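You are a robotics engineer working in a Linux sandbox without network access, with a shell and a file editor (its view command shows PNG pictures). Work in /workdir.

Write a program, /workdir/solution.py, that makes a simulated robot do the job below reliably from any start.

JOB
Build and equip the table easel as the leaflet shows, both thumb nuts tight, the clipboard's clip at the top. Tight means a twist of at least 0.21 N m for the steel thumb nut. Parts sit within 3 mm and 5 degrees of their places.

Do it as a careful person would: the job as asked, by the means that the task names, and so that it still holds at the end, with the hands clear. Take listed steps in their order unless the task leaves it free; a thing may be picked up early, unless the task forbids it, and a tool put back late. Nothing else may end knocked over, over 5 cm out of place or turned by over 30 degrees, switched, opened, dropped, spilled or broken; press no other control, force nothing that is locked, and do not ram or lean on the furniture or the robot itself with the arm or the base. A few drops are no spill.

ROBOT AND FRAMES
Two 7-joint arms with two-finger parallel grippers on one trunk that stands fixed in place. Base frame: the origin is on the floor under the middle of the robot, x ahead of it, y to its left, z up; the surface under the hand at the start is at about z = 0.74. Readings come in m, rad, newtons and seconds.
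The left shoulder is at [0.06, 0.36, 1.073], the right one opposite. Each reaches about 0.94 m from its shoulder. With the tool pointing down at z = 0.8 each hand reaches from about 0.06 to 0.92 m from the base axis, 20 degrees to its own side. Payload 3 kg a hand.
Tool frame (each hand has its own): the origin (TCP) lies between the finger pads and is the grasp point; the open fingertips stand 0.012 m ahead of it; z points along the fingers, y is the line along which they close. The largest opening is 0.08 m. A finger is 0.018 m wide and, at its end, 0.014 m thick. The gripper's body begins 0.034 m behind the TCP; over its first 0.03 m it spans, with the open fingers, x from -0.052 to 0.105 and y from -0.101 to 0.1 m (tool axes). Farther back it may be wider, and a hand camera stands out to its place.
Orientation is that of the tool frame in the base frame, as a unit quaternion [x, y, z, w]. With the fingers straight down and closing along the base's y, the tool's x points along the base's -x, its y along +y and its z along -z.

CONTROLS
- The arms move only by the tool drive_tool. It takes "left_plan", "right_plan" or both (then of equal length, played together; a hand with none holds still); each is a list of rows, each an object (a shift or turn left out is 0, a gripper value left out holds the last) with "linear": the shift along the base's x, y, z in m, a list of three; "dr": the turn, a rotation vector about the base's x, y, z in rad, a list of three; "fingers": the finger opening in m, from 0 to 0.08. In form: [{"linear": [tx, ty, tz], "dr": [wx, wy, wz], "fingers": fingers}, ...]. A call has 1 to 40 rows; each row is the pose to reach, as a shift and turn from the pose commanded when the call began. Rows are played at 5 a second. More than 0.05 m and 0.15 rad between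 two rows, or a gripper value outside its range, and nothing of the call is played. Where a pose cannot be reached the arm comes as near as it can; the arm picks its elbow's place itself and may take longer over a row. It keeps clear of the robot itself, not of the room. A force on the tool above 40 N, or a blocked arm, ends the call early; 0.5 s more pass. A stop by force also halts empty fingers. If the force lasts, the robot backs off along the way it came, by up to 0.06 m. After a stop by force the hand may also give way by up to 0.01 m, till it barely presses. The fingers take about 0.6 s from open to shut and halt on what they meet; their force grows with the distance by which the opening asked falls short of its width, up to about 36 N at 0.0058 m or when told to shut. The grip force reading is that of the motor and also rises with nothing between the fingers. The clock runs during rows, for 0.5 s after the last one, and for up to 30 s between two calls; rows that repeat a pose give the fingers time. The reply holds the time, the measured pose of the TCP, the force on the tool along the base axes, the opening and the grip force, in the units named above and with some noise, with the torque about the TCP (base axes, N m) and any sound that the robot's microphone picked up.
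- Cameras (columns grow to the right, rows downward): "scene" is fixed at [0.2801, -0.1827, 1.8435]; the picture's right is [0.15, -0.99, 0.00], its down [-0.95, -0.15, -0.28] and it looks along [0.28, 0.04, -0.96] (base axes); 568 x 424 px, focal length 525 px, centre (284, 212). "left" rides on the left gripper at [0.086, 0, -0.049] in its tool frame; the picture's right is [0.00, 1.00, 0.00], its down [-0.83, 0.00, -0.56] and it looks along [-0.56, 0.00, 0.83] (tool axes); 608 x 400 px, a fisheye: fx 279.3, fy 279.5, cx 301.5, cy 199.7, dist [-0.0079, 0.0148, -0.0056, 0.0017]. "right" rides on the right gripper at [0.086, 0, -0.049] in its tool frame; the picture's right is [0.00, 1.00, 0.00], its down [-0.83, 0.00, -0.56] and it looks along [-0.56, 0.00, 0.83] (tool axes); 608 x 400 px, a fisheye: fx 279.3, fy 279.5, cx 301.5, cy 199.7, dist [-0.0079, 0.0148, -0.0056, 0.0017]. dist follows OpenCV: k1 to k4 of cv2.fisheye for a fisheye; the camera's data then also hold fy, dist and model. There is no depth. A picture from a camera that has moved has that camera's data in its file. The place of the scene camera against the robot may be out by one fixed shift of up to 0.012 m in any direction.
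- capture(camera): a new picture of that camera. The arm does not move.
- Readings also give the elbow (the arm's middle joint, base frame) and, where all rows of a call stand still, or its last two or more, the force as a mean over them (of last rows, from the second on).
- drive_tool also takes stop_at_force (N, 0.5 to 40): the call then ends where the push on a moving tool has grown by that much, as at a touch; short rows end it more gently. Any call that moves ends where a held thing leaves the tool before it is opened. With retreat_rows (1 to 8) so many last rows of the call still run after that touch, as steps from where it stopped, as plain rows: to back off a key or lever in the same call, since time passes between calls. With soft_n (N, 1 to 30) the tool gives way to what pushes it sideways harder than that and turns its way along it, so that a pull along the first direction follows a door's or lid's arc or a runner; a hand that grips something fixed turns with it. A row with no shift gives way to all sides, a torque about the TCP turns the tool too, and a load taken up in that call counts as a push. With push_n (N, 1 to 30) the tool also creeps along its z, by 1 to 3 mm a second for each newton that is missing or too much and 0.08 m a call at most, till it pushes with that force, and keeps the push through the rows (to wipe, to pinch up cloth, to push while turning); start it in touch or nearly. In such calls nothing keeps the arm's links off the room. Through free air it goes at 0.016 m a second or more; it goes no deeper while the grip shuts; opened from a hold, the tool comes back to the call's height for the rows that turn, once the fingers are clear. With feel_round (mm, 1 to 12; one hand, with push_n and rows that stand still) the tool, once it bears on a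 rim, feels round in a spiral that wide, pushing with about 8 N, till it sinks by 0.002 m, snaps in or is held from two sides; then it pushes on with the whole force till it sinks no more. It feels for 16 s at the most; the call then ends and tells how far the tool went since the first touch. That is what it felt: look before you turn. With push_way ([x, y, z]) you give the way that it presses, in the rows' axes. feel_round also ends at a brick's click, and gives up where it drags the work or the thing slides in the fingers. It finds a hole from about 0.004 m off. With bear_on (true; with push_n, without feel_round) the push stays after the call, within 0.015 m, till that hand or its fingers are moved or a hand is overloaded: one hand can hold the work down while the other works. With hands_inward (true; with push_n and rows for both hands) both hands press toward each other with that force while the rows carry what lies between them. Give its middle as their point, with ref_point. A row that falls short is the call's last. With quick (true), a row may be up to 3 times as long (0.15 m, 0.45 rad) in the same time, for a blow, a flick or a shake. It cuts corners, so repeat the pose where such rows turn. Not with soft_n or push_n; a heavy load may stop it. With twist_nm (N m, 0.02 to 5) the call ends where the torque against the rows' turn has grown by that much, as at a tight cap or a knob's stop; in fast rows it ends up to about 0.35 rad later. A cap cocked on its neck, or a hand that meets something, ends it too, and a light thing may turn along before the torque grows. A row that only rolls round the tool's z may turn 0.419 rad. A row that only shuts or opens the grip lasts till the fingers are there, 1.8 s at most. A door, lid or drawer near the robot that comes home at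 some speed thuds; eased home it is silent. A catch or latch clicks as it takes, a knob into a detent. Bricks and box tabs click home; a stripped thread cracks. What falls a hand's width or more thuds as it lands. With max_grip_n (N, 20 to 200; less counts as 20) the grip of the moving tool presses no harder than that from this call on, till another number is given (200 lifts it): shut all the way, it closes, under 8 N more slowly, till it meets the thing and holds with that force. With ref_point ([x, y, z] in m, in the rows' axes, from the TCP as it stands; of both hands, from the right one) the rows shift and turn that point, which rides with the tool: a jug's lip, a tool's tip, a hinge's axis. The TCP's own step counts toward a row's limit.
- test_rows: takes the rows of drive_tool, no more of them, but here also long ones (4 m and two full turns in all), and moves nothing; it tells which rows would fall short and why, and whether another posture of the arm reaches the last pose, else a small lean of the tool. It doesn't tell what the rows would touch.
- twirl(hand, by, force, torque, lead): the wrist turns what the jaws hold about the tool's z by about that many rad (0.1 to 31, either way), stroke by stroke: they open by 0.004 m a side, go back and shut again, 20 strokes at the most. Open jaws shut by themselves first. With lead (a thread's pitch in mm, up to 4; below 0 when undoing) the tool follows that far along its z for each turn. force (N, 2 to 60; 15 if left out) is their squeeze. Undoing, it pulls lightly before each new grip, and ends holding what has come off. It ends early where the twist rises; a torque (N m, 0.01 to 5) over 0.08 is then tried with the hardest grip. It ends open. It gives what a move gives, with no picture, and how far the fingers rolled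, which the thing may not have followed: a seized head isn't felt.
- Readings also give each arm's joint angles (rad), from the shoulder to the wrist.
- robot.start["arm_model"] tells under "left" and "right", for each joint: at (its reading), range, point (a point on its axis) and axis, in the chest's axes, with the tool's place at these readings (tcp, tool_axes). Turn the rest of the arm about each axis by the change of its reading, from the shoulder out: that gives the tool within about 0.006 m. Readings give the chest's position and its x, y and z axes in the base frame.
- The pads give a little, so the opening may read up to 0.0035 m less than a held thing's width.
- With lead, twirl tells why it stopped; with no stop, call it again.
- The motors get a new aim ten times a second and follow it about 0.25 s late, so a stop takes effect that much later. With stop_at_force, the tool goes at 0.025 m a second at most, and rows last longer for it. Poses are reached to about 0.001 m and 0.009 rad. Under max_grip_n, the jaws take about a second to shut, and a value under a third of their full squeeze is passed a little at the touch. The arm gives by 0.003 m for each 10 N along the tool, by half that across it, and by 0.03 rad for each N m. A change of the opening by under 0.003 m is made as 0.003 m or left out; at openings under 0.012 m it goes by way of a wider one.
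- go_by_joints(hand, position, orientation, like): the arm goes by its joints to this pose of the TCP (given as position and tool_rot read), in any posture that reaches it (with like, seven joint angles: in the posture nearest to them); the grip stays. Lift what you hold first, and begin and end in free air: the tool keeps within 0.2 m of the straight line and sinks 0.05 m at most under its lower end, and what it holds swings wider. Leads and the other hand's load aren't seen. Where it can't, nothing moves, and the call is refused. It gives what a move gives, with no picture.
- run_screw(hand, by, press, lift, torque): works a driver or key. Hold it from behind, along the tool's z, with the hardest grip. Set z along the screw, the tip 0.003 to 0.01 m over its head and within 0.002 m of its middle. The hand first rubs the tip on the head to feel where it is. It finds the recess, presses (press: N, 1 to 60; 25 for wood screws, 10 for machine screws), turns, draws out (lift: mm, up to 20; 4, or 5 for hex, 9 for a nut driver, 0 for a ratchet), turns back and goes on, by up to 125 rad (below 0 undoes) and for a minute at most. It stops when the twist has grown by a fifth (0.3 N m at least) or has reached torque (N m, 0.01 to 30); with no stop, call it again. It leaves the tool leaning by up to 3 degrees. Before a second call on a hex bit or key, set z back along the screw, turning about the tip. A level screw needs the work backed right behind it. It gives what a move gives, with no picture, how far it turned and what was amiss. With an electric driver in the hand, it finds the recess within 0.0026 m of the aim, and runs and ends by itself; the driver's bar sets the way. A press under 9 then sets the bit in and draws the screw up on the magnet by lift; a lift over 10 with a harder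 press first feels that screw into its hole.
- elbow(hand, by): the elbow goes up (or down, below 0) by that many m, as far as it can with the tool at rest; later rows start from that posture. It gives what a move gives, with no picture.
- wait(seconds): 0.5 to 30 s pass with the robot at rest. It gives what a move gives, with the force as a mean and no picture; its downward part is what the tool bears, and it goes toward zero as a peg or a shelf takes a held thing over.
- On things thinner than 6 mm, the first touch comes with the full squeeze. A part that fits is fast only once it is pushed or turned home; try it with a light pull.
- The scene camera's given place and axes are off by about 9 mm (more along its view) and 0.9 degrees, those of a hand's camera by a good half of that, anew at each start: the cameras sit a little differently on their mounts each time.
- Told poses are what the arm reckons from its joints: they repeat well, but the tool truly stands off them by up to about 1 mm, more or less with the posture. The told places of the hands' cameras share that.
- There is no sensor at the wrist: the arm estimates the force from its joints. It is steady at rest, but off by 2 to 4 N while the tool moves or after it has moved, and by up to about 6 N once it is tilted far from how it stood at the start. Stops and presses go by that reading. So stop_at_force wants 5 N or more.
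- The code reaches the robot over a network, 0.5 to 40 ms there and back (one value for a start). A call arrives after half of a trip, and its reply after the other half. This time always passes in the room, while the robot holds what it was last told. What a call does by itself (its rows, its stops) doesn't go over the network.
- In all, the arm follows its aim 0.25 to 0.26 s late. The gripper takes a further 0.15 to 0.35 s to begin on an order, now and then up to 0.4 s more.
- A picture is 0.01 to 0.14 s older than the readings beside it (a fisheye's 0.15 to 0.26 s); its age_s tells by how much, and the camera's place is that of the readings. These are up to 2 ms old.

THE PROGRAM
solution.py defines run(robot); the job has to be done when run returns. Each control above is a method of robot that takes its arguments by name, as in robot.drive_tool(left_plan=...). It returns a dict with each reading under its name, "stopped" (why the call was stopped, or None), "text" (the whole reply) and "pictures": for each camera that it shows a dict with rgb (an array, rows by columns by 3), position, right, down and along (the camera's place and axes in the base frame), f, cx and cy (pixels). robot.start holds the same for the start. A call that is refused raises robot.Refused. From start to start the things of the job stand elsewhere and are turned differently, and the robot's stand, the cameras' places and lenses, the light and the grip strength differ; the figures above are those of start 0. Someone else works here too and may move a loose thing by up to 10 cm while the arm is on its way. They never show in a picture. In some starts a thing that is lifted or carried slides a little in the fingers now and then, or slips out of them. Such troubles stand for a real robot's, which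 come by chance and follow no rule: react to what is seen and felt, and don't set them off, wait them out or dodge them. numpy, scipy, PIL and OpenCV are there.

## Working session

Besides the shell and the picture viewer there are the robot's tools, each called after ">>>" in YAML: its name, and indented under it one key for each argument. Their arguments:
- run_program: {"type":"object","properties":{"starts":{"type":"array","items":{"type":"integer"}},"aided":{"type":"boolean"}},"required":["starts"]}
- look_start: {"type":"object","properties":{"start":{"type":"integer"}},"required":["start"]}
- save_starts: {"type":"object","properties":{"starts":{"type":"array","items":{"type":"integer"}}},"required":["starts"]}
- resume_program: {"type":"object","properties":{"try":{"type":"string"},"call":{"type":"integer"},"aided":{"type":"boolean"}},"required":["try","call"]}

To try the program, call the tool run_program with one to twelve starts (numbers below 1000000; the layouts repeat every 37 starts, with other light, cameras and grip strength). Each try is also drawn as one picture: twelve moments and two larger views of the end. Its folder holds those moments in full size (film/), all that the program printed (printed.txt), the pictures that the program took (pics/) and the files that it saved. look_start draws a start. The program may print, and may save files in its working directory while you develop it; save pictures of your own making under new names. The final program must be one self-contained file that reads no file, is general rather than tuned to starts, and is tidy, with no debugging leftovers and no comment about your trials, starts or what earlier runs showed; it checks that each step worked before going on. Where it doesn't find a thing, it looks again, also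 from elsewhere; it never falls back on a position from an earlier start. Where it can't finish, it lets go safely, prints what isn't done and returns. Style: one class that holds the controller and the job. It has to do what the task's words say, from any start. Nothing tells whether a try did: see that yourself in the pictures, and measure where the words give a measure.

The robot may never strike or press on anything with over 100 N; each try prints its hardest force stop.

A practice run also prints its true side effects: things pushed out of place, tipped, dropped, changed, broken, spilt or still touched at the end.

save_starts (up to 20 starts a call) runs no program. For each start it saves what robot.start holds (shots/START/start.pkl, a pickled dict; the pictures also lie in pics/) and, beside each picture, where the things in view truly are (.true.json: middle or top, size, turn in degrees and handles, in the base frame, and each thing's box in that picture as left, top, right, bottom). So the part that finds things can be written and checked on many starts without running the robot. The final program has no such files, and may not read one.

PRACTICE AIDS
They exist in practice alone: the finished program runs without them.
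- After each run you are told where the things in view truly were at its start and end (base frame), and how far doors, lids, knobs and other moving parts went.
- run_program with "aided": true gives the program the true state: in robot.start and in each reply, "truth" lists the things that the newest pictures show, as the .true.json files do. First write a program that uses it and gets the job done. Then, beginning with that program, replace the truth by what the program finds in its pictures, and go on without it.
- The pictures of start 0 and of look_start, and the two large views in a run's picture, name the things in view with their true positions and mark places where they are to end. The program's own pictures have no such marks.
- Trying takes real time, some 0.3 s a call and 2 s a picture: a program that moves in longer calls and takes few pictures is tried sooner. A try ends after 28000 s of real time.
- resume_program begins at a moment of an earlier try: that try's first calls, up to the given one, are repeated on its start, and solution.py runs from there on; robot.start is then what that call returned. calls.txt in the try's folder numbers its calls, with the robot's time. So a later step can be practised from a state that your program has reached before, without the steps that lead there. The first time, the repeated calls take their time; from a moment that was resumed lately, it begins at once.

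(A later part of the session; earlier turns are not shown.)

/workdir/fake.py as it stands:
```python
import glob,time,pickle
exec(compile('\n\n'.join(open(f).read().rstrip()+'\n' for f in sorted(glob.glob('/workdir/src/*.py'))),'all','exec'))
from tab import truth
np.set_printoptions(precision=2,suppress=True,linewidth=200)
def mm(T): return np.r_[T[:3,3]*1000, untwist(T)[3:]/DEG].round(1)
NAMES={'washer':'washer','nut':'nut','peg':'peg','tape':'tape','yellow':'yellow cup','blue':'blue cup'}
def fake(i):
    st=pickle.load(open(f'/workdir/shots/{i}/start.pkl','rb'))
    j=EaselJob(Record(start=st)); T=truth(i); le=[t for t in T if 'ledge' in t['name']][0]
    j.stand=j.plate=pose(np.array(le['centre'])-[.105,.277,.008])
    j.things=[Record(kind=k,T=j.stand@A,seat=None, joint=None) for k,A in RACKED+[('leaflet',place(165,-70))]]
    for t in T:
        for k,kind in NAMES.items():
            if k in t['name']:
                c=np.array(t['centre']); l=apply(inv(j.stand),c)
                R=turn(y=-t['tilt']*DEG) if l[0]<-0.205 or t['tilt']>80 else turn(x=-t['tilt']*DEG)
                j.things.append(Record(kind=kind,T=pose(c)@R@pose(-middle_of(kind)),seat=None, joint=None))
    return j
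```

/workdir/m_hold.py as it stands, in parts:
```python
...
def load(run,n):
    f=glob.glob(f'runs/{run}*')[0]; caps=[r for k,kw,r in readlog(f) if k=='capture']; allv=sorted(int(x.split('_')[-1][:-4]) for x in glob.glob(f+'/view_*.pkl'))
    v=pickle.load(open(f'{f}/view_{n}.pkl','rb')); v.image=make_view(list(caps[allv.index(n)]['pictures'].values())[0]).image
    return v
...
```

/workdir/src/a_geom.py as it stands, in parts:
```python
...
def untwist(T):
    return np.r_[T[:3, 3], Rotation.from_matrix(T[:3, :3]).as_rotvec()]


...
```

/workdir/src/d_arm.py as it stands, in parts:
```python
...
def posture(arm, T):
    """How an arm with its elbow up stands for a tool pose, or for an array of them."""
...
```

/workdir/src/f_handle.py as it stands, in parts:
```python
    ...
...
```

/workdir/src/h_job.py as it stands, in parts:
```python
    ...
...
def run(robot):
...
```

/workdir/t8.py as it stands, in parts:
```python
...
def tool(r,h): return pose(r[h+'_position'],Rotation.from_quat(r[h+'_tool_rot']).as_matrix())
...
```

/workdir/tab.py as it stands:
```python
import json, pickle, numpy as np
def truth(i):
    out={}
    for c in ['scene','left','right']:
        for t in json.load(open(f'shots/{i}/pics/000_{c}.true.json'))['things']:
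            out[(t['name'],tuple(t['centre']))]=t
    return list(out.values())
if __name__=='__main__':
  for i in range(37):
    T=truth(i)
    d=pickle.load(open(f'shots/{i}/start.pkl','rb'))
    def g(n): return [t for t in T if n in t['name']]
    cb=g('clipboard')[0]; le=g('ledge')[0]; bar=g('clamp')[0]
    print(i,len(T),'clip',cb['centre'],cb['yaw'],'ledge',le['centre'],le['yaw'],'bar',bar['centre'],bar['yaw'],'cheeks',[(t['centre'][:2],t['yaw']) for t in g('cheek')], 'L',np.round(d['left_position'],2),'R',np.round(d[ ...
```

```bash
            patches = [patch for view in views for patch in strange_patches(view, solids, self.missing() & ROUND)]
            for patch in sorted(patches, key=lambda patch: patch.odds):
                earlier = [other.spot for other in tried if other.kind == patch.kind]
                if len(earlier) < 14 and all(norm(spot - patch.spot) > 8 * MM for spot in earlier):
                    tried.append(patch)
                    fits.append((patch.kind, identify(patch.kind, patch.spot, showing(views, patch.spot, solids), solids, may_tilt)))
            for kind, found in sorted(fits, key=lambda item: -item[1].support * item[1].count / (item[1].count + 4))[:14]:
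                if found.support > least:
                    self.adopt(kind, found, views)

    def find_missing(self):
        """Looks where lost parts were last, then over the whole mat and beyond it."""
        last = [apply(thing.T, middle_of(thing.kind)) for thing in self.lost]
        front = [(-120, -200), (-160, 0), (-150, 200), (-140, 400), (20, 277), (30, -230), (-150, -350)]
        wider = [(120, 420), (-120, 520), (100, 180), (-30, 0), (-210, 100), (-210, -100), (130, -200), (-120, -520), (60, -480)]
        for targets, distance in ((last, 0.2), (last, 0.28), (front, 0.26), (wider, 0.26), (front, 0.2)):
            views = []
            for target in targets if self.missing() else []:
                target = target if len(target) == 3 else apply(self.stand, np.array([*target, MAT]) * MM)
                target = np.r_[target[:2], max(self.stand[2, 3] + MAT * MM, floor_under(target, self.solids()))]
                views.append(self.look_at(target, distance))
            if views:
                self.spot_parts(views)
        if self.missing():
            raise RuntimeError("not found: " + ", ".join(sorted(self.missing())))
        self.lost = []
'''
open('src/e_control.py','w').write(s)
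E
cat > src/f_handle.py <<'E'
    # ------------------------------------------------------------ planning

    def jaws_for(self, arm, T, width, solids):
        """The widest useful opening with which the hand can come in to a grip, or None."""
        if all(leeway(arm, T @ shift(z=-back), width + 4 * MM, solids) >= 0 for back in (0, 0.012, 0.03)):
            for spare in (16 * MM, 10 * MM, 6 * MM):
                if all(leeway(arm, T @ shift(z=-back), width + spare, solids) >= 0 for back in (0, 0.012, 0.03)):
                    return width + spare
            return width + 4 * MM
        return None

    def plan(self, thing, goal, start=None, arms=None, without=()):
        """The easiest way for one hand to take a thing and set it down at a goal, or None.

        With a start the thing is taken as lying there.  If it is in a hand, that grip is kept.
        """
        holder = next((arm for arm in self.arms if arm.load is thing and start is None), None)
        table = [Record(T=inv(thing.in_hand), width=holder.opening, cost=0)] if holder else GRIPS[thing.kind]
        poses = np.array([thing.T if start is None else start] + [goal @ S for S in alike(thing.kind)])
        tools = shift(z=1.5 * MM if holder else 0) @ poses[:, None] @ np.array([grip.T for grip in table])
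        slant = np.arccos(-tools[..., 2, 2].clip(-1, 1))
        solids, options, known = self.solids(thing, *without), [], {}
        for arm in [holder] if holder else arms or self.arms:
            effort = strain(arm, tools) + strain(arm, shift(z=0.04) @ tools) + np.where(slant < 64 * DEG, 0.5 * slant ** 2, np.inf)
            total = effort[1:] + (0.1 * norm(tools[1:] - tools[0], axis=(2, 3)) if holder else effort[0])
            total += np.array([grip.cost for grip in table]) + 0.1 * arm.parked
            options += [(total[i, g], arm, i + 1, g) for i, g in np.argwhere(np.isfinite(total))]

        def jaws(arm, i, g):
            key = arm.name, (tools[i, g].round(5) + 0.0).tobytes()
            if key not in known:
                around = solids + moved(poses[i], SHAPES[thing.kind].solids) * (not holder)
                known[key] = self.jaws_for(arm, tools[i, g], table[g].width, around)
            return known[key]

        for cost, arm, i, g in sorted(options, key=lambda option: option[0]):
            opening = holder.opening if holder else jaws(arm, 0, g)
            if opening and jaws(arm, i, g):
                return Record(cost=cost, thing=thing, arm=arm, grip=table[g], goal=poses[i], jaws=opening, release=jaws(arm, i, g))
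        return None

    # ------------------------------------------------------------ measuring

    def in_view(self, *without):
        """All that can hide something from a camera."""
        held = [arm.load for arm in self.arms if arm.load and not any(arm.load is thing for thing in without)]
        return self.solids(*without) + [s for thing in held for s in moved(thing.T, SHAPES[thing.kind].solids)]

    def mounted(self, *names):
        """The parts that are in their joints: all, or those of the joints named."""
        return [thing for thing in self.things if thing.joint and (not names or thing.joint.name in names)]

    def set_plate(self, T):
        self.plate = T
        for thing in self.things:
            if thing.seat is not None:
                thing.T = T @ thing.seat

    def measure_easel(self, view, spread=2.0):
        """Corrects the pose of the plate with all that is on it; looks for it nearby if it has been pushed."""
        parts = self.mounted()
        easel = joined((np.eye(4), PLATE), *((thing.seat, SHAPES[thing.kind]) for thing in parts))
        others = [s for s in self.in_view(*parts) if min(norm(s.middle - apply(self.plate, own.middle)) for own in PLATE.solids) > 1e-6]
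        flat = shift(z=self.stand[2, 3] - self.plate[2, 3]) @ levelled(self.plate)
        spreads = spread, spread, 0.8, 0.2, 0.2, spread / 3
        found = fit([view], easel, self.plate, spreads, others, (3 * spread, 4, 2.5, 1.5), prior=flat)
        if found.support < 0.65:
            poses = [about(view.tool[:3, 3], turn(z=a)) @ flat for a in steps(12, 1) * DEG]
            poses = search([view], easel, poses, grid(*[steps(0.015, 0.0015)] * 2, [0]), others)
            found = max(found, best_fit([view], easel, poses, spreads, others, (5, 3, 2, 1.5)), key=lambda result: result.support)
        self.trace("easel", view, easel, found, self.plate, others)
        if found.support < 0.5:
            raise RuntimeError("the easel isn't seen where it was")
        self.set_plate(found.T)

    def measure_load(self, arm, view):
        """Corrects the pose of a held part, which can slide and turn between the pads only."""
        thing = arm.load
        model, others, spread = joined((thing.in_hand, SHAPES[thing.kind])), self.in_view(thing), (2, 0.5, 1, 0.5, 3, 0.5)
        found = fit([view], model, arm.tool, spread, others, (6, 4, 2.5, 1.5))
        if found.support < 0.8:
            shifts = grid(steps(0.016, 0.001), [0], np.arange(-0.004, 0.016, 0.001)) @ arm.tool[:3, :3].T
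            poses = search([view], model, [arm.tool @ turn(y=a) for a in steps(30, 3) * DEG], shifts, others, keep=5)
            slid = best_fit([view], model, poses, spread, others, (4, 2.5, 1.5))
            found = slid if slid.support > found.support + 0.08 and slid.count > found.count else found
        self.trace("load", view, model, found, arm.tool, others)
        if found.support < 0.5:
            raise RuntimeError(f"the {thing.kind} isn't seen in the hand")
        thing.T = found.T @ thing.in_hand
        thing.in_hand = inv(arm.tool) @ thing.T

    def measure_thing(self, thing, views, spread=(3, 3, 0.7, 0.7, 0.7, 2), reaches=(6, 4, 2.5, 1.5)):
        """Corrects the pose of a thing.  Tells whether it was seen."""
        found = fit(views, SHAPES[thing.kind], thing.T, spread, self.in_view(thing), reaches)
        self.trace(thing.kind, views[0], SHAPES[thing.kind], found, thing.T, self.in_view(thing))
        if found.support > 0.6:
            thing.T = found.T
        return found.support > 0.6

    def check_place(self, thing, arm):
        """Makes sure that a loose thing lies where it is thought to be; else it counts as lost."""
        if not self.measure_thing(thing, [self.look(arm)]):
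            self.forget(thing)
            raise RuntimeError(f"the {thing.kind} isn't where it was")
        self.lay(thing, thing.T)

    def seat_of(self, joint, like=None):
        """Where a joint's part belongs, given where its hosts are; of the equal poses the one most like that given."""
        seat = self.plate @ joint.seat
        hosts = self.mounted(*joint.hosts) if joint.hosts else []
        if hosts:
            offsets, pins = [], []
            for host in hosts:
                nominal = min((self.plate @ host.joint.seat @ S for S in alike(host.kind)), key=lambda T: norm(T - host.T))
                pins.append((0, host.joint.seat[1, 3], 0))
                offsets.append(apply(inv(seat) @ host.T @ inv(nominal) @ seat, pins[-1]) - pins[-1])
            yaw = (offsets[-1][0] - offsets[0][0]) / (pins[0][1] - pins[-1][1]) if len(hosts) > 1 else 0
            seat = seat @ pose(np.mean(offsets, 0)) @ turn(z=yaw)
        if like is not None and joint.kind in ROUND:
            return seat @ turn(z=yaw_of(inv(seat) @ like))
        return seat if like is None else min((seat @ S for S in alike(joint.kind)), key=lambda T: norm(T - like))

    def measure_joint(self, joint, arm):
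        """Measures the held part and its seat in one picture.  Gives the seat."""
        view = self.look(arm)
        self.measure_easel(view)
        for host in self.mounted(*joint.hosts) if joint.hosts else []:
            if self.measure_thing(host, [view], (0.6, 0.6, 0.3, 0.5, 0.2, 0.3), (4, 2.5, 1.5)):
                host.seat = inv(self.plate) @ host.T
        self.measure_load(arm, view)
        return self.seat_of(joint, arm.load.T)

    def sits_well(self, thing, joint, views):
        """Whether the views show a part in its joint, within the tolerances."""
        spread = (1, 1, 1, 1, 1, 1) if len(views) == 1 else (3, 3, 3, 5, 5, 3)
        seen = self.measure_thing(thing, views, spread)
        error = untwist(inv(self.seat_of(joint, thing.T)) @ thing.T)
        self.trace("sits", error)
        if joint.kind == "nut":
            error[2] = max(0, error[2] - 3.5 * MM)
        return seen and norm(error[:3]) < 2.4 * MM and norm(error[3:]) < 4 * DEG

    def trace(self, *items):
        pass

    # ------------------------------------------------------------ handling

    def creep(self, arm, goal, force=6, stride=1.5 * MM):
        """Goes slowly to a pose.  Tells whether something stopped the hand."""
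        return bool(self.go(arm, goal, stride=stride, rest=2, stop_at_force=force))

    def pick(self, plan):
        arm, grip, thing = plan.arm, plan.grip, plan.thing
        self.travel(arm, thing.T @ grip.T @ shift(z=-0.035), plan.jaws)
        self.check_place(thing, arm)
        goal = thing.T @ grip.T
        self.go(arm, goal @ shift(z=-0.028), rest=1)
        if self.creep(arm, goal, 8, 5 * MM) and norm((arm.tool - goal)[:3, 3]) > 2 * MM:
            self.go(arm, arm.tool @ shift(z=-0.035), stride=0.012)
            self.forget(thing)
            raise RuntimeError(f"the hand met something at the {thing.kind}")
        self.set_fingers(arm, 0, max_grip_n=grip.force)
        if not -4.5 * MM < arm.opening - grip.width < 3 * MM:
            self.release(arm, plan.jaws)
            self.forget(thing)
            raise RuntimeError(f"the {thing.kind} wasn't caught")
        thing.in_hand = inv(arm.tool) @ thing.T
        thing.in_hand[1, 3] = inv(grip.T)[1, 3]
        arm.load, thing.seat, thing.joint = thing, None, None
        self.go(arm, shift(z=0.018) @ arm.tool, stride=6 * MM, rest=3)
        self.measure_load(arm, self.look(arm))

    def aim(self, arm, goal):
        """The tool's pose that puts its load at a goal."""
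        return goal @ inv(arm.load.in_hand)

    def release(self, arm, opening):
        arm.load = None
        self.set_fingers(arm, opening)
        self.go(arm, arm.tool @ shift(z=-0.035), stride=0.012, rest=3)

    def set_down(self, plan):
        """Puts the held thing on a free spot."""
        arm, thing = plan.arm, plan.thing
        self.travel(arm, self.aim(arm, shift(z=0.016) @ plan.goal))
        self.measure_load(arm, self.look(arm))
        self.go(arm, self.aim(arm, shift(z=0.008) @ plan.goal), stride=5 * MM, rest=1)
        self.creep(arm, self.aim(arm, shift(z=-0.5 * MM) @ plan.goal))
        self.release(arm, plan.release)
        self.lay(thing, plan.goal)
        self.check_place(thing, arm)

    def insert(self, joint, plan):
        """Lowers the held part into its seat; where it catches on the rim it is felt in.

        The clipboard comes down a little short of the lip and is then slid against it.
        """
        arm, thing = plan.arm, plan.thing
        aside = shift(x=2.5 * MM if joint.kind == "clipboard" else 0)
        above = aside @ shift(z=joint.entry + 4 * MM)
        self.travel(arm, self.aim(arm, plan.goal @ above @ shift(z=3 * MM)))
        for _ in range(4):
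            for _ in range(4):
                seat = self.measure_joint(joint, arm)
                error = untwist(inv(seat @ above) @ thing.T)
                self.trace("error", error)
                if norm(error[:2]) < 0.6 * MM and norm(error[3:]) < 0.7 * DEG and abs(error[2]) < 4 * MM:
                    break
                if norm(error[3:]) > 5 * DEG and not self.plan(thing, seat):
                    raise RuntimeError(f"the {thing.kind} has turned in the fingers")
                self.go(arm, self.aim(arm, seat @ above), stride=5 * MM, rest=3)
            for force in (6, 9):
                self.creep(arm, self.aim(arm, seat @ aside @ shift(z=-MM)), force)
                self.trace("after", untwist(inv(seat) @ thing.T), arm.force)
                if (inv(seat) @ thing.T)[2, 3] < 1.8 * MM:
                    break
            else:
                self.drive(arm, [arm.tool] * 2, push_n=8, push_way=(-seat[:3, 2]).tolist(), feel_round=3)
                self.trace("felt", untwist(inv(seat) @ thing.T), self.robot.last["text"][-300:], arm.force)
            if joint.kind == "clipboard":
                self.go(arm, self.aim(arm, seat), stride=MM)
            seat = self.measure_joint(joint, arm)
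            error = untwist(inv(seat) @ thing.T)
            self.trace("seated", error)
            if error[2] < (3.5 if joint.kind == "nut" else 2) * MM and norm(error[:2]) < 2.5 * MM and norm(error[3:]) < 3 * DEG:
                return seat
            self.go(arm, self.aim(arm, seat @ above @ shift(*error[:2], 2 * MM)), stride=4 * MM, rest=3)
        raise RuntimeError(f"the {joint.name} didn't go into its seat")

    def mount(self, joint, plan):
        """Puts a part into its joint and checks that it sits there."""
        arm, thing = plan.arm, plan.thing
        if not arm.load:
            self.pick(plan)
            plan = self.plan(thing, self.seat_of(joint))
            if not plan:
                raise RuntimeError(f"the {thing.kind} doesn't lie well in the fingers")
        seat = self.insert(joint, plan)
        self.release(arm, plan.release)
        self.lay(thing, seat)
        views = [self.look(arm)]
        self.measure_easel(views[0])
        if not self.sits_well(thing, joint, views):
            views.insert(0, self.look_at(apply(thing.T, middle_of(thing.kind)), 0.17, unlike=[views[0].T[:3, 2]]))
            self.measure_easel(views[0])
            if not self.sits_well(thing, joint, views):
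                self.forget(thing)
                raise RuntimeError(f"the {joint.name} doesn't sit well")
        thing.joint, thing.seat = joint, inv(self.plate) @ self.seat_of(joint, thing.T)

    # ------------------------------------------------------------ the nuts

    def stroke(self, arm, axis, solids):
        """The best run of tool poses, in the frame of a nut on an axis, through which a hand can turn it clockwise."""
        best = None
        for lean in (0, 5, -5, 10, -10):
            tools = np.array([place(yaw=-a) @ shift(z=NUT_GRIP) @ turn(y=lean * DEG) @ DOWN for a in np.arange(0, 720, 7.5)])
            effort = strain(arm, axis @ tools)
            able = [np.isfinite(e) and leeway(arm, axis @ T, 36 * MM, solids) >= -MM for e, T in zip(effort[:48], tools)] * 2
            for first in range(48):
                count = (able[first:first + 23] + [False]).index(False)
                if count >= 8:
                    cost = 30 / count + effort[first:first + count].mean() + (lean / 7) ** 2
                    if not best or cost < best.cost:
                        best = Record(cost=cost, arm=arm, tools=tools[first:first + count])
        return best

    def tighten(self, nut):
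        """Runs a nut down its stud stroke by stroke.

        It is tight once it stands on its washer and three strokes in a row have at once met a twist
        well above the one asked for, or once the pads have slipped round it for two turns.
        """
        stud = nut.joint.seat[:2, 3]
        plans = [self.stroke(arm, self.plate @ shift(*stud, NUT_SEAT), self.solids(nut)) for arm in self.arms]
        if not any(plans):
            raise RuntimeError(f"no hand can turn the {nut.joint.name}")
        plan = min(filter(None, plans), key=lambda plan: plan.cost)
        arm, height, firm, slipped, axis = plan.arm, nut.seat[2, 3], 0, 0.0, None
        self.trace("stroke", arm.name, len(plan.tools), mm(plan.tools[0] @ DOWN))
        self.travel(arm, self.plate @ shift(*stud, height + 0.02) @ plan.tools[0], 36 * MM)
        for _ in range(70):
            view = self.look(arm)
            self.measure_easel(view)
            if not self.measure_thing(nut, [view], (0.3, 0.3, 0.7 if axis is not None else 2, 0.1, 0.1, 0), (5, 3, 2, 1.5)):
                self.release(arm, 36 * MM)
                if not self.sits_well(nut, nut.joint, [self.look(arm)]):
                    self.forget(nut)
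                raise RuntimeError(f"the {nut.joint.name} isn't seen on its stud")
            height = np.clip((inv(self.plate) @ nut.T)[2, 3], NUT_SEAT, STUD_TOP * MM)
            nut.seat = shift(*stud, height)
            if height < NUT_SEAT + 1.5 * MM and (firm >= 3 or slipped > 4 * np.pi):
                break
            if axis is None or norm(apply(self.plate, (*stud, 0))[:2] - axis[:2, 3]) > 2 * MM:
                axis = self.plate @ shift(*stud) if axis is None else pose(apply(self.plate, (*stud, 0)), axis[:3, :3])
                self.go(arm, axis @ shift(z=height) @ plan.tools[0], stride=5 * MM)
            self.set_fingers(arm, 0, max_grip_n=200)
            start = heading_of(arm, arm.tool)
            rows = [axis @ shift(z=max(NUT_SEAT, height - 0.5 * MM) - 0.02 * i * PITCH) @ T for i, T in enumerate(plan.tools[1:])]
            stopped = self.drive(arm, rows[:7] if firm else rows, twist_nm=0.42 if firm >= 2 else 0.3)
            turned = start - heading_of(arm, arm.tool)
            self.trace("turned", round(turned, 2), round(height / MM, 1), arm.moment[2], bool(stopped), firm, round(slipped, 1))
            firm = firm + 1 if stopped and turned < 0.8 else 0
            slipped += turned * (height < NUT_SEAT + 0.7 * MM)
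            self.drive(arm, [arm.tool] * 2, 36 * MM)
            nut.seat = shift(*stud, max(NUT_SEAT, height - PITCH * turned / (2 * np.pi)))
            self.go(arm, axis @ shift(z=nut.seat[2, 3]) @ plan.tools[0], rest=3)
        else:
            raise RuntimeError(f"the {nut.joint.name} didn't get tight")
        self.tight.add(nut.joint.name)
        self.go(arm, shift(z=0.03) @ arm.tool, stride=0.01, rest=3)
E
cat > src/g_arrange.py <<'E'
    # ------------------------------------------------------------ making room

    def above(self, level, *without):
        """The solids that rise above a level of the stand, given in millimetres."""
        return [s for s in self.solids(*without) if s.corners[:, 2].max() > self.stand[2, 3] + (level + 2.5) * MM]

    def loose(self, *kinds):
        return [thing for thing in self.things if not thing.joint and thing.kind in kinds]

    def spots(self, thing, keep_off=(), on_plate=True):
        """Free places for a thing, as pairs of its pose and the room round it."""
        model = SHAPES[thing.kind]
        if thing.kind in ("cheek", "clipboard"):
            return [(self.stand @ T, 0.03) for kind, T in RACKED if kind == thing.kind
                    and all(norm((other.T - self.stand @ T)[:3, 3]) > 0.03 for other in self.things if other is not thing)]
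        rim = np.vstack([model.edges[:, :3], [(0, 0, 0)]]) * (1, 1, 0)
        half = np.abs(rim).max(0) / MM + 4
        home = moved(self.stand, PLATE.solids[:1])
        fields = [(self.stand, MAT, (-210, 130), (-487, 412), home + list(keep_off))]
        if thing.kind not in ROUND:
            fields.append((self.stand, -6, (-100, 125), (247 - half[1], 287 + half[1]), keep_off))
        elif on_plate:
            holes = [box((-71, 71), (y - 7, y + 7), (0, 1)) for y in (-70, 70)] + [box((-104, 24), (-190, -138), (0, 1))]
            fields.append((self.plate, 0, (-112, 70), (-198, 122), moved(self.plate, holes)))
        found = []
        for frame, level, xs, ys, extra in fields:
            places = grid(np.arange(xs[0] + half[0], xs[1] - half[0], 12), np.arange(ys[0] + half[1], ys[1] - half[1], 12), [level]) * MM
            room = room_around(frame, self.above(level, thing) + list(extra))(places[:, None] + rim).min(1)
            found += [(frame @ pose(at), min(gap, 0.035)) for at, gap in zip(places, room) if gap > 8 * MM]
        return found

    def stretch(self, arms, kind, poses):
        """How far the nearest of the arms has to stretch for its plainest grip on a part at each of the poses."""
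        grip = min(GRIPS[kind], key=lambda grip: grip.cost)
        return np.min([posture(arm, poses @ grip.T).stretch for arm in arms], 0)

    def shelve(self, thing, takers, accept, keep_off=(), on_plate=True, turned=np.eye(4)):
        """Moves a thing to a free spot that passes a test, within easy reach of one of the takers.  Tells whether it did."""
        givers = [arm for arm in self.arms if arm.load is thing] or [arm for arm in self.arms if self.plan(thing, thing.T, arms=[arm])]
        spots = self.spots(thing, keep_off, on_plate)
        if not givers or not spots:
            return False
        poses = np.array([T for T, _ in spots])
        cost = norm((poses - thing.T)[:, :2, 3], axis=1) - 8 * np.array([room for _, room in spots])
        cost += sum(8 * np.maximum(self.stretch(arms, thing.kind, poses) - 0.65, 0) for arms in (givers, takers))
        for _ in range(16):
            best = poses[cost.argmin()]
            cost[norm((poses - best)[:, :2, 3], axis=1) < 0.03] += 10
            spot = best if np.allclose(turned, np.eye(4)) else resting(thing.kind, turned, best[:3, 3], best[2, 3])
            plan = self.plan(thing, spot, arms=givers)
            if plan and accept(spot):
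                self.trace("shelve", thing.kind, plan.arm.name, mm(inv(self.stand) @ spot), mm(plan.grip.T @ DOWN))
                if not plan.arm.load:
                    self.pick(plan)
                    plan = self.plan(thing, spot) or plan
                self.set_down(plan)
                return True
        return False

    def relay(self, thing, seat):
        """Sets a thing down where and how a hand can take it to its seat.  An overturned nut goes on its edge first."""
        takers = [arm for arm in self.arms if self.plan(thing, seat, seat, [arm])] or self.arms
        if thing.kind == "nut" and thing.T[2, 2] < -0.3:
            return any(self.shelve(thing, self.arms, lambda spot: True, turned=turn(z=a) @ turn(y=np.pi / 2))
                       for a in np.arange(4) * np.pi / 2)
        return self.shelve(thing, takers, lambda spot: self.plan(thing, seat, spot))

    def drag(self, thing):
        """Draws a flat thing, with the shut fingers on its top, to where it can be gripped.  Tells whether it did."""
        model, solids = SHAPES[thing.kind], self.solids(thing)
        headings = np.arange(0, 360, 45) * DEG if thing.kind in ROUND else [np.pi]
        for length, heading in grid(np.arange(0.02, 0.16, 0.015), headings):
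            way = length * self.stand[:3, :3] @ (np.cos(heading), np.sin(heading), 0)
            stages = [pose(share * way + 2 * MM * UP) for share in np.linspace(0, 1, 8)]
            if any(distance(model, T @ thing.T, solids) < 0.3 * MM for T in stages[1:]):
                continue
            end = pose(way) @ thing.T
            if thing.kind in ROUND and abs(floor_under(end[:3, 3], solids, 0.003) - end[2, 3]) > 2 * MM:
                continue
            if not all(self.plan(thing, T, T) for T in (pose(0.75 * way) @ thing.T, end)):
                continue
            options = [(strain(arm, thing.T @ press.T) + 0.3 * press.cost, arm, press) for arm in self.arms for press in PRESSES[thing.kind]]
            for cost, arm, press in sorted(options, key=lambda option: option[0]):
                tool, own = thing.T @ press.T, moved(thing.T, model.solids)
                if np.isfinite(cost) and all(leeway(arm, T @ tool, 0, solids + moved(T @ shift(z=-MM), own)) >= 0 for T in stages):
                    self.trace("drag", thing.kind, arm.name, way, mm(press.T @ DOWN))
                    self.travel(arm, shift(z=0.03) @ tool, 0.03)
                    self.check_place(thing, arm)
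                    self.go(arm, shift(z=0.008) @ thing.T @ press.T, stride=8 * MM, rest=4, fingers=0)
                    self.creep(arm, shift(z=-2 * MM) @ thing.T @ press.T)
                    pressed = shift(z=-1.2 * MM) @ arm.tool
                    self.go(arm, pressed, pose(way) @ pressed, stride=5 * MM)
                    self.go(arm, shift(z=0.03) @ arm.tool, stride=8 * MM)
                    self.set_fingers(arm, 0.03)
                    self.lay(thing, pose(way) @ thing.T)
                    self.check_place(thing, arm)
                    return True
        return False

    def unblock(self, thing):
        """Makes a thing grippable: drags it clear or moves a neighbour away.  Tells whether it did."""
        if thing.kind in PRESSES and self.drag(thing):
            return True
        around = moved(thing.T, [cylinder(110, (0, 1))])
        for other in sorted(self.loose(*ROUND, "bar", "slat"), key=lambda other: norm((other.T - thing.T)[:3, 3]))[:5]:
            if other is not thing and self.plan(thing, thing.T, without=[other]):
                if self.shelve(other, self.arms, lambda spot: True, around, on_plate=False):
                    return True
        return False

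    # ------------------------------------------------------------ moving the plate

    def survey_stances(self):
        """For each stance of the plate, what it costs to slide it there and how many loose things lie there."""
        fixed = moved(self.stand, STAND.solids[1:])
        fixed += [s for thing in self.things if thing.seat is None and thing.kind not in ROUND
                  for s in moved(thing.T, SHAPES[thing.kind].solids)]
        rims = np.einsum("...ij,pj->...pi", STANCES[..., :2, :2], PLATE_RIM[:, :2]) + STANCES[..., None, :2, 3]
        margin = room_around(self.stand, fixed)(rims).min(-1)
        crowd = sum(in_plate_way(STANCES, inv(self.stand) @ thing.T, thing.kind) for thing in self.loose(*ROUND) if thing.seat is None)
        toll = 0.3 + (7 * MM / (margin + 1e-5)) ** 3 + 0.3 * crowd
        held = np.isfinite(strain(self.arms[1], self.stand @ STANCES @ HANDLE))
        borne = np.all((STANCES[..., 0, :] @ PLATE_LOADS.T) > -195 * MM, -1)
        toll[(margin < 2 * MM) | ~held | ~borne] = np.inf
        cost = np.full(toll.shape, np.inf)
        cost[nearest_stance(inv(self.stand) @ self.plate)] = 0
        for _ in range(100):
            cost = np.minimum(cost, ndimage.grey_erosion(cost, structure=-STRIDES, mode="constant", cval=np.inf) + toll)
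        return Record(cost=cost, crowd=crowd, margin=margin)

    def overreach(self, joint, plates, arms=None):
        """The stretch that a joint asks for with the plate at these poses; the clamp's parts ask for that of the nuts."""
        joints = NUT_JOINTS if joint.kind in ("bar", "washer", "nut") else [joint]
        return np.max([self.stretch(arms or self.arms, one.kind, plates @ one.seat) for one in joints], 0)

    def bring_in_reach(self, joint, accept, arms=None):
        """Slides the plate to the handiest stance in which a joint is within reach and that passes a test."""
        found, present = self.survey_stances(), self.plate
        stretch = self.overreach(joint, self.stand @ STANCES, arms)
        score = 0.5 * found.cost + 5 * found.crowd + 40 * norm(STANCES - np.eye(4), axis=(-1, -2)) * (joint.kind == "tape")
        score += 4 * (np.maximum(stretch - 0.68, 0) / 0.01) ** 2 + np.where(found.margin > 6 * MM, 0, np.inf)
        for _ in range(20):
            best = np.unravel_index(score.argmin(), score.shape)
            if not np.isfinite(score[best]):
                break
            score[tuple(slice(max(0, i - 2), i + 3) for i in best)] = np.inf
            self.set_plate(self.stand @ STANCES[best])
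            passed = accept()
            self.set_plate(present)
            if passed:
                return self.slide_plate(plate_way(found.cost, best, inv(self.stand) @ present))
        raise RuntimeError(f"the {joint.name} is out of reach wherever the plate stands")

    def plate_offset(self, goal):
        """How far the plate's farthest point is from a goal."""
        return norm((apply(self.plate, PLATE_RIM) - apply(goal, PLATE_RIM))[:, :2], axis=1).max()

    def restore_plate(self):
        cost, home = self.survey_stances().cost, nearest_stance(np.eye(4))
        if not np.isfinite(cost[home]):
            raise RuntimeError("the plate has no way back")
        self.slide_plate(plate_way(cost, home, inv(self.stand) @ self.plate), 1.2 * MM)

    def clear_way(self, way):
        """Moves the loose things out of the plate's way, each to where it can be gripped afterwards."""
        swept = [s for T in way for s in moved(self.stand @ T, PLATE.solids[:1])]
        for thing in self.loose(*ROUND):
            if thing.seat is None and in_plate_way(way, inv(self.stand) @ thing.T, thing.kind).any():
                joint = next(joint for joint in JOINTS if joint.kind == thing.kind and not self.mounted(joint.name))
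                takers = [min(self.arms, key=lambda arm: self.stretch([arm], thing.kind, self.stand @ way[-1] @ joint.seat))]

                def grippable(spot):
                    present, probe = self.plate, Record(kind=thing.kind)
                    self.lay(probe, spot)
                    self.set_plate(self.stand @ way[-1])
                    later = spot if probe.seat is None else self.plate @ probe.seat
                    plan = self.plan(thing, later, later)
                    self.set_plate(present)
                    return plan

                if not self.shelve(thing, takers, grippable, swept, on_plate=thing.kind in ("washer", "nut")):
                    if not self.unblock(thing):
                        raise RuntimeError(f"the {thing.kind} can't be moved out of the plate's way")
                    return self.clear_way(way)

    def slide_plate(self, way, tolerance=4 * MM):
        """Takes the plate by the wall between its recesses and slides it along a way, measuring it as it goes."""
        self.trace("way", len(way), mm(way[-1]))
        self.clear_way(way)
        arm, goals = self.arms[1], list(self.stand @ way)
        self.travel(arm, self.plate @ HANDLE @ shift(z=-0.035), HANDLE_WIDTH + 0.012)
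        self.measure_easel(self.look(arm))
        self.go(arm, self.plate @ HANDLE @ shift(z=-0.02), rest=1)
        try:
            if self.creep(arm, self.plate @ HANDLE, 8, 4 * MM):
                raise RuntimeError("the hand met something at the plate")
            self.set_fingers(arm, 0, max_grip_n=200)
            for stage in range(len(goals) // 6 + 6):
                self.measure_easel(self.look(arm))
                self.trace("plate", mm(inv(self.stand) @ self.plate), arm.opening, arm.force, arm.moment)
                ahead = goals[6 * stage + 1:6 * stage + 7]
                if not ahead and self.plate_offset(goals[-1]) < tolerance:
                    break
                if self.plate_offset(goals[min(6 * stage, len(goals) - 1)]) > 0.025:
                    raise RuntimeError("the plate doesn't follow the hand")
                hold = inv(levelled(self.plate)) @ arm.tool
                tools = [shift(z=self.plate[2, 3] - goal[2, 3]) @ goal @ hold for goal in ahead or goals[-1:]]
                rows = [T for A, B in zip([arm.tool] + tools, tools) for T in between(arm, A, B, 4 * MM, 0.02)]
                self.drive(arm, rows + rows[-1:] * 2)
                self.set_plate(arm.tool @ inv(hold))
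        finally:
            self.release(arm, HANDLE_WIDTH + 0.01)
        self.measure_easel(self.look(arm))
E
cat > src/d_stances.py <<'E'
# ---------------------------------------------------------------- stances of the plate
# Where the studs or the post are out of reach, the plate is slid and turned on the mat for a while.

STANCE_AXES = np.arange(-180, 16, 5), np.arange(-100, 61, 5), np.arange(-5, 91, 2.5)
STANCES = np.array([place(x, y, 0, yaw) for x, y, yaw in grid(*STANCE_AXES)]).reshape(*map(len, STANCE_AXES), 4, 4)
STRIDES = norm(grid(*[(-1, 0, 1)] * 3), axis=1).reshape(3, 3, 3)
PLATE_RIM = rectangle((-112, 124.6), (-198, 122), 0, 8)[:, :3]
# Points of the plate that must stay over the mat, since parts are pressed in there.
PLATE_LOADS = np.array([(x * MM, y * MM, 0, 1) for x, y in ((STUD_X, STUD_Y), (38, 107), (-50, 0), (-40, -164))])


def stance_of(T):
    return np.r_[T[:2, 3] / MM, yaw_of(T) / DEG]


def nearest_stance(T):
    return tuple(np.abs(axis - value).argmin() for axis, value in zip(STANCE_AXES, stance_of(T)))


def in_plate_way(plates, T, kind):
    """For each pose of the plate, whether a round thing at T is too near it."""
    offset = apply(T, middle_of(kind))[:2] - plates[..., :2, 3]
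    local = np.einsum("...ji,...j->...i", plates[..., :2, :2], offset) - PLATE.solids[0].middle[:2]
    outside = np.maximum(np.abs(local) - np.ptp(PLATE_RIM, axis=0)[:2] / 2, 0)
    radius = SHAPES[kind].solids[0].radius if T[2, 2] < 0.99 else np.abs(SHAPES[kind].edges[:, 0]).max()
    return norm(outside, axis=-1) < radius + 7 * MM


def plate_way(cost, goal, start):
    """Poses that lead from the start to a stance, down the slope of the cost and smoothed."""
    padded, cells = np.pad(cost, 1, constant_values=np.inf), [np.array(goal)]
    while cost[tuple(cells[-1])] > 0:
        around = padded[tuple(slice(i, i + 3) for i in cells[-1])] + np.where(STRIDES > 0, STRIDES, np.inf)
        cells.append(cells[-1] + np.unravel_index(around.argmin(), around.shape) - 1)
    way = np.array([[axis[i] for axis, i in zip(STANCE_AXES, cell)] for cell in cells[::-1]])
    way = np.vstack([stance_of(start), ndimage.uniform_filter1d(way, 3, axis=0, mode="nearest")[1:-1], way[-1]])
    return np.array([place(x, y, 0, yaw) for x, y, yaw in way])
E
cat > src/h_job.py <<'E'
    # ------------------------------------------------------------ the job

    def is_done(self, joint):
        return bool(self.mounted(joint.name)) and (joint.kind != "nut" or joint.name in self.tight)

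    def advance(self, joint):
        """Takes the next step toward a joint: the joint itself, or whatever it needs first."""
        self.find_missing()
        things, seat = self.loose(joint.kind) or self.mounted(joint.name), self.seat_of(joint)
        held = [arm.load for arm in self.arms if arm.load]

        def servable():
            return self.plan(things[0], self.seat_of(joint), self.seat_of(joint), without=self.mounted(joint.name))

        if held:
            plan = held[0].kind == joint.kind and self.plan(held[0], seat)
            return self.mount(joint, plan) if plan else self.put_away(held[0])
        if joint.kind in ("bar", "washer", "nut") and self.overreach(joint, self.plate) > 0.705 or not servable():
            return self.bring_in_reach(joint, servable)
        if self.mounted(joint.name):
            return self.tighten(self.mounted(joint.name)[0])
        if joint.kind == CUPS[0] and self.restored < 3 and self.plate_offset(self.stand) > 1.8 * MM:
            self.restored += 1
            return self.restore_plate()
        plans = [plan for plan in (self.plan(thing, seat) for thing in things) if plan]
        if plans:
            return self.mount(joint, min(plans, key=lambda plan: plan.cost))
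        grippable = [thing for thing in things if self.plan(thing, thing.T)]
        if any(self.relay(thing, seat) for thing in grippable):
            return None
        if any(self.unblock(thing) for thing in things if not any(thing is other for other in grippable)):
            return None
        arms = [arm for arm in self.arms if any(self.plan(thing, thing.T, arms=[arm]) for thing in grippable)]
        return self.bring_in_reach(joint, lambda: any(self.plan(thing, self.seat_of(joint)) for thing in things), arms)

    def put_away(self, thing):
        """Sets a held thing down anywhere free."""
        if not self.shelve(thing, self.arms, lambda spot: True):
            raise RuntimeError(f"there is no place for the {thing.kind}")

    def recover(self):
        """After a failed step: notes what has left the fingers and draws the empty hands back."""
        for arm in self.arms:
            if not arm.parked:
                self.drive(arm, [arm.tool] * 3)
                if arm.load:
                    try:
                        self.measure_load(arm, self.look(arm))
                    except RuntimeError:
                        self.put_away(arm.load)
                elif self.gap(arm, arm.tool, arm.opening, self.solids()) < 8 * MM:
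                    self.go(arm, shift(z=0.03) @ arm.tool, stride=0.01)

    def persist(self, step, finished, patience=8):
        """Repeats a step till it has done its work, recovering from each failure."""
        failures = 0
        for _ in range(5 * patience):
            if finished():
                return
            try:
                if failures:
                    self.recover()
                step()
            except (RuntimeError, self.robot.Refused) as trouble:
                print("trouble:", trouble)
                failures += 1
                if failures >= patience:
                    break
        raise RuntimeError("a step failed too often")

    def inspect(self):
        """Looks at the easel from three sides.  Gives the joints whose parts aren't seen in their places."""
        views = []
        for target in ((0.09, 0, 0.04), (0.02, -0.16, 0.02), (-0.03, 0.05, 0.05)):
            views.append(self.look_at(apply(self.plate, target), 0.2, unlike=[view.T[:3, 2] for view in views]))
            self.measure_easel(views[-1])
        faults = []
        for thing in self.mounted():
            if not self.sits_well(thing, thing.joint, views[::-1]):
                faults.append(thing.joint)
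            self.set_plate(self.plate)
        return faults

    def finish(self):
        """Lets go of whatever is held and takes both hands away."""
        for arm in self.arms:
            for step in (self.recover, lambda: arm.load and self.put_away(arm.load), lambda: self.park(arm)):
                try:
                    step()
                except (RuntimeError, self.robot.Refused) as trouble:
                    print("trouble:", trouble)

    def run(self):
        try:
            self.persist(self.find_kit, lambda: self.ready, 3)
            for joint in JOINTS:
                self.persist(lambda: self.advance(joint), lambda: self.is_done(joint))
                self.trace("DONE", joint.name)
            for joint in self.inspect():
                print("not seen in its place at the end:", joint.name)
        except (RuntimeError, self.robot.Refused) as trouble:
            print("giving up:", trouble)
        if self.ready:
            self.finish()
        undone = [joint.name for joint in JOINTS if not self.is_done(joint)]
        print("not done: " + ", ".join(undone) if undone else "The easel is built and equipped.")


def run(robot):
    EaselJob(robot).run()
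E
python - <<'E'
def sub(f,a,b):
    s=open(f).read(); assert a in s,(f,a); open(f,'w').write(s.replace(a,b,1))
sub('src/e_control.py',"        self.things, self.lost = [], []\n","        self.things, self.lost, self.tight = [], [], set()\n        self.ready, self.restored = False, 0\n")
sub('src/e_control.py',"""            self.things[-1].T = found.T
""","""            self.things[-1].T = found.T
        self.ready = True
""")
sub('src/e_control.py','''            if reply["stopped"]:
''','''            if arm.load and ("left the tool" in str(reply["stopped"]) or arm.opening < arm.load.width - 4 * MM):
                thing, arm.load = arm.load, None
                self.forget(thing)
                self.go(arm, shift(z=0.03) @ arm.tool, stride=0.01, fingers=thing.width + 0.01)
                raise RuntimeError(f"the {thing.kind} slipped out of the fingers")
            if reply["stopped"]:
''')
sub('src/f_handle.py','arm.load, thing.seat, thing.joint = thing, None, None','arm.load, thing.seat, thing.width = thing, None, arm.opening')
E
python build.py
```

```text
1872 lines
```

```bash
cd /workdir && wc -l src/*.py | tail -14 && cat > dry.py <<'E'
import sys,traceback
from fake import *
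VERB='-v' in sys.argv
class Dry(EaselJob):
    def drive(s,arm,poses,fingers=None,**o):
        arm.parked=False
        for A,B in zip([arm.tool]+poses,poses):
            if norm((A-B)[:3,3])>0.0501 or norm(untwist(A@inv(B))[3:])>0.1501: s.log.append(f'BIGROW {sys._getframe(1).f_code.co_name} {mm(inv(A)@B)}')
        st=max(posture(arm,T).stretch for T in poses)
        if st>0.714: s.log.append(f'REACH {st:.3f} {sys._getframe(2).f_code.co_name}')
        s.t+=len(poses)*0.2+0.6; arm.tool=poses[-1]
        if fingers is not None: arm.opening=fingers or s.expect
        if arm.load: arm.load.T=arm.tool@arm.load.in_hand
    def pick(s,plan): s.expect=plan.grip.width; s.log.append(f'{plan.thing.kind[:4]}:{plan.arm.name[0]}') if VERB else 0; super().pick(plan); s.expect=0
    def look(s,arm): return Record(T=arm.tool@arm.mount,tool=arm.tool)
    def measure_easel(s,*a): pass
    def measure_load(s,*a): pass
    def measure_thing(s,*a): return True
    def trace(s,tag,*a):
        if tag in('shelve',): s.log.append(f'shelve {a[0]} {a[1][0]} {a[2][:3].round().astype(int)}')
        if tag=='drag': s.log.append(f'drag {a[0]} {a[1][0]} {(a[2][:2]*1000).round()}')
        if tag=='way': s.log.append(f'PLATE {a[1][[0,1,5]]}')
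        if tag=='stroke' and (a[1]<16 or VERB): s.log.append(f'stroke {a[0][0]} {a[1]}')
        if tag=='DONE' and VERB: print(f'  {a[0]} t={s.t:.0f} cpu={time.process_time()-s.c0:.0f}',s.log); s.log.clear()
for i in map(int,[a for a in sys.argv[1:] if a.isdigit()]):
    j=fake(i); j.__class__=Dry; j.log=[]; j.t=0; j.ready=True; j.expect=0; j.c0=time.process_time(); j.robot.Refused=KeyError
    print(i,mm(j.plate)[:2],flush=True)
    try: j.run()
    except Exception: traceback.print_exc()
    print(f'   t={j.t:.0f} cpu={time.process_time()-j.c0:.0f}','; '.join(j.log),flush=True)
E
export OMP_NUM_THREADS=1 OPENBLAS_NUM_THREADS=1; (timeout 550 python dry.py -v 4 > v/d1.txt 2>&1 &  timeout 550 python dry.py -v 1 > v/d2.txt 2>&1; wait); cat v/d1.txt v/d2.txt | cut -c1-250
```

```text
  211 src/a_geom.py
  109 src/b_parts.py
  244 src/c_vision.py
  110 src/c_vision2.py
  129 src/d_arm.py
   71 src/d_grips.py
   37 src/d_stances.py
  310 src/e_control.py
  311 src/f_handle.py
  213 src/g_arrange.py
  110 src/h_job.py
 1855 total
4 [575. -77.]
  left cheek t=27 cpu=5 ['chee:r']
  right cheek t=50 cpu=10 ['chee:r']
  clamp bar t=75 cpu=15 ['bar:r']
  left washer t=98 cpu=19 ['wash:r']
  right washer t=121 cpu=25 ['wash:r']
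trouble: the left nut didn't get tight
trouble: the left nut didn't get tight
trouble: the left nut didn't get tight
trouble: the left nut didn't get tight
trouble: the left nut didn't get tight
trouble: the left nut didn't get tight
trouble: the left nut didn't get tight
trouble: the left nut didn't get tight
giving up: a step failed too often
not done: left nut, right nut, middle slat, top slat, ledge, left peg, right peg, clipboard, tape, yellow cup, blue cup
   t=7487 cpu=76 nut:l; stroke l 23; stroke l 23; stroke l 23; stroke l 23; stroke l 23; stroke l 23; stroke l 23; stroke l 23
1 [775. -77.]
  left cheek t=28 cpu=5 ['chee:r']
  right cheek t=50 cpu=9 ['chee:r']
  clamp bar t=149 cpu=20 ['PLATE [-110.   -10.    52.5]', 'shelve washer r [-97  21   0]', 'wash:r', 'shelve nut r [-192  131  -16]', 'nut:r', 'bar:l']
  left washer t=169 cpu=23 ['wash:l']
  right washer t=209 cpu=32 ['drag washer l [ 0. 20.]', 'wash:l']
trouble: the left nut didn't get tight
trouble: the left nut didn't get tight
trouble: the left nut didn't get tight
trouble: the left nut didn't get tight
trouble: the left nut didn't get tight
trouble: the left nut didn't get tight
trouble: the left nut didn't get tight
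trouble: the left nut didn't get tight
giving up: a step failed too often
not done: left nut, right nut, middle slat, top slat, ledge, left peg, right peg, clipboard, tape, yellow cup, blue cup
   t=7567 cpu=80 nut:l; stroke l 23; stroke l 23; stroke l 23; stroke l 23; stroke l 23; stroke l 23; stroke l 23; stroke l 23
```

```bash
cd /workdir && sed -i 's/    def measure_easel(s,\*a): pass/    def measure_easel(s,*a): s.set_plate(s.plate)\n    def persist(s,a,b,c=2): super().persist(a,b,c+2)/' dry.py && export OMP_NUM_THREADS=1 OPENBLAS_NUM_THREADS=1; (timeout 570 python dry.py -v 4 14 > v/d1.txt 2>&1 &  timeout 570 python dry.py -v 1 21 > v/d2.txt 2>&1; wait); cat v/d1.txt v/d2.txt | grep -v 'cheek t' | cut -c1-250
```

```text
4 [575. -77.]
  clamp bar t=75 cpu=14 ['bar:r']
  left washer t=98 cpu=18 ['wash:r']
  right washer t=121 cpu=23 ['wash:r']
  left nut t=376 cpu=32 ['nut:l', 'stroke l 23']
  right nut t=638 cpu=43 ['nut:l', 'stroke r 23']
  middle slat t=667 cpu=48 ['slat:l']
  top slat t=688 cpu=56 ['slat:l']
  ledge t=710 cpu=70 ['ledg:l']
  left peg t=737 cpu=76 ['peg:r']
  right peg t=758 cpu=79 ['peg:r']
  clipboard t=784 cpu=84 ['clip:r']
  tape t=808 cpu=91 ['tape:r']
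  yellow cup t=834 cpu=99 ['yell:r']
  blue cup t=866 cpu=108 ['blue:l']
The easel is built and equipped.
   t=893 cpu=111 
14 [ 825. -127.]
  clamp bar t=188 cpu=23 ['PLATE [-120.  -10.   60.]', 'shelve washer r [-97   9   0]', 'wash:r', 'shelve tape r [-179  204  -16]', 'tape:r', 'shelve nut r [-70 -24   0]', 'nut:r', 'shelve nut r [ -94 -108    0]', 'nut:r', 'bar:l']
  left washer t=217 cpu=28 ['wash:r']
  right washer t=250 cpu=35 ['wash:l']
  left nut t=508 cpu=42 ['nut:r', 'stroke r 23']
  right nut t=758 cpu=48 ['nut:r', 'stroke r 23']
  middle slat t=790 cpu=54 ['slat:l']
  top slat t=826 cpu=59 ['drag slat l [-35.   0.]', 'slat:l']
trouble: the ledge is out of reach wherever the plate stands
trouble: the ledge is out of reach wherever the plate stands
trouble: the ledge is out of reach wherever the plate stands
trouble: the ledge is out of reach wherever the plate stands
giving up: a step failed too often
not done: ledge, left peg, right peg, clipboard, tape, yellow cup, blue cup
   t=838 cpu=73 
1 [775. -77.]
  clamp bar t=149 cpu=19 ['PLATE [-110.   -10.    52.5]', 'shelve washer r [-97  21   0]', 'wash:r', 'shelve nut r [-192  131  -16]', 'nut:r', 'bar:l']
  left washer t=169 cpu=22 ['wash:l']
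  right washer t=209 cpu=31 ['drag washer l [ 0. 20.]', 'wash:l']
  left nut t=456 cpu=37 ['nut:l', 'stroke l 23']
  right nut t=719 cpu=47 ['nut:l', 'stroke r 23']
  middle slat t=750 cpu=53 ['slat:l']
  top slat t=771 cpu=57 ['slat:l']
  ledge t=809 cpu=63 ['drag ledge l [-50.   0.]', 'ledg:l']
  left peg t=838 cpu=68 ['peg:r']
  right peg t=859 cpu=71 ['peg:r']
  clipboard t=885 cpu=76 ['clip:r']
  tape t=939 cpu=85 ['PLATE [-40.  -5.   0.]', 'tape:r']
  yellow cup t=978 cpu=93 ['PLATE [0. 0. 0.]', 'yell:r']
  blue cup t=1004 cpu=99 ['blue:r']
The easel is built and equipped.
   t=1026 cpu=101 
21 [825.  23.]
  clamp bar t=245 cpu=37 ['PLATE [-130.    25.    52.5]', 'shelve washer r [-148   50    0]', 'wash:r', 'shelve tape l [-179  228  -16]', 'tape:l', 'bar:l']
  left washer t=267 cpu=41 ['wash:l']
  right washer t=321 cpu=53 ['shelve washer r [-258   31    0]', 'wash:r', 'wash:l']
  left nut t=574 cpu=59 ['nut:l', 'stroke l 23']
  right nut t=831 cpu=66 ['nut:l', 'stroke l 23']
  middle slat t=854 cpu=71 ['slat:l']
  top slat t=889 cpu=76 ['drag slat l [-20.   0.]', 'slat:l']
trouble: the ledge is out of reach wherever the plate stands
trouble: the ledge is out of reach wherever the plate stands
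trouble: the ledge is out of reach wherever the plate stands
trouble: the ledge is out of reach wherever the plate stands
giving up: a step failed too often
not done: ledge, left peg, right peg, clipboard, tape, yellow cup, blue cup
   t=901 cpu=91 
```

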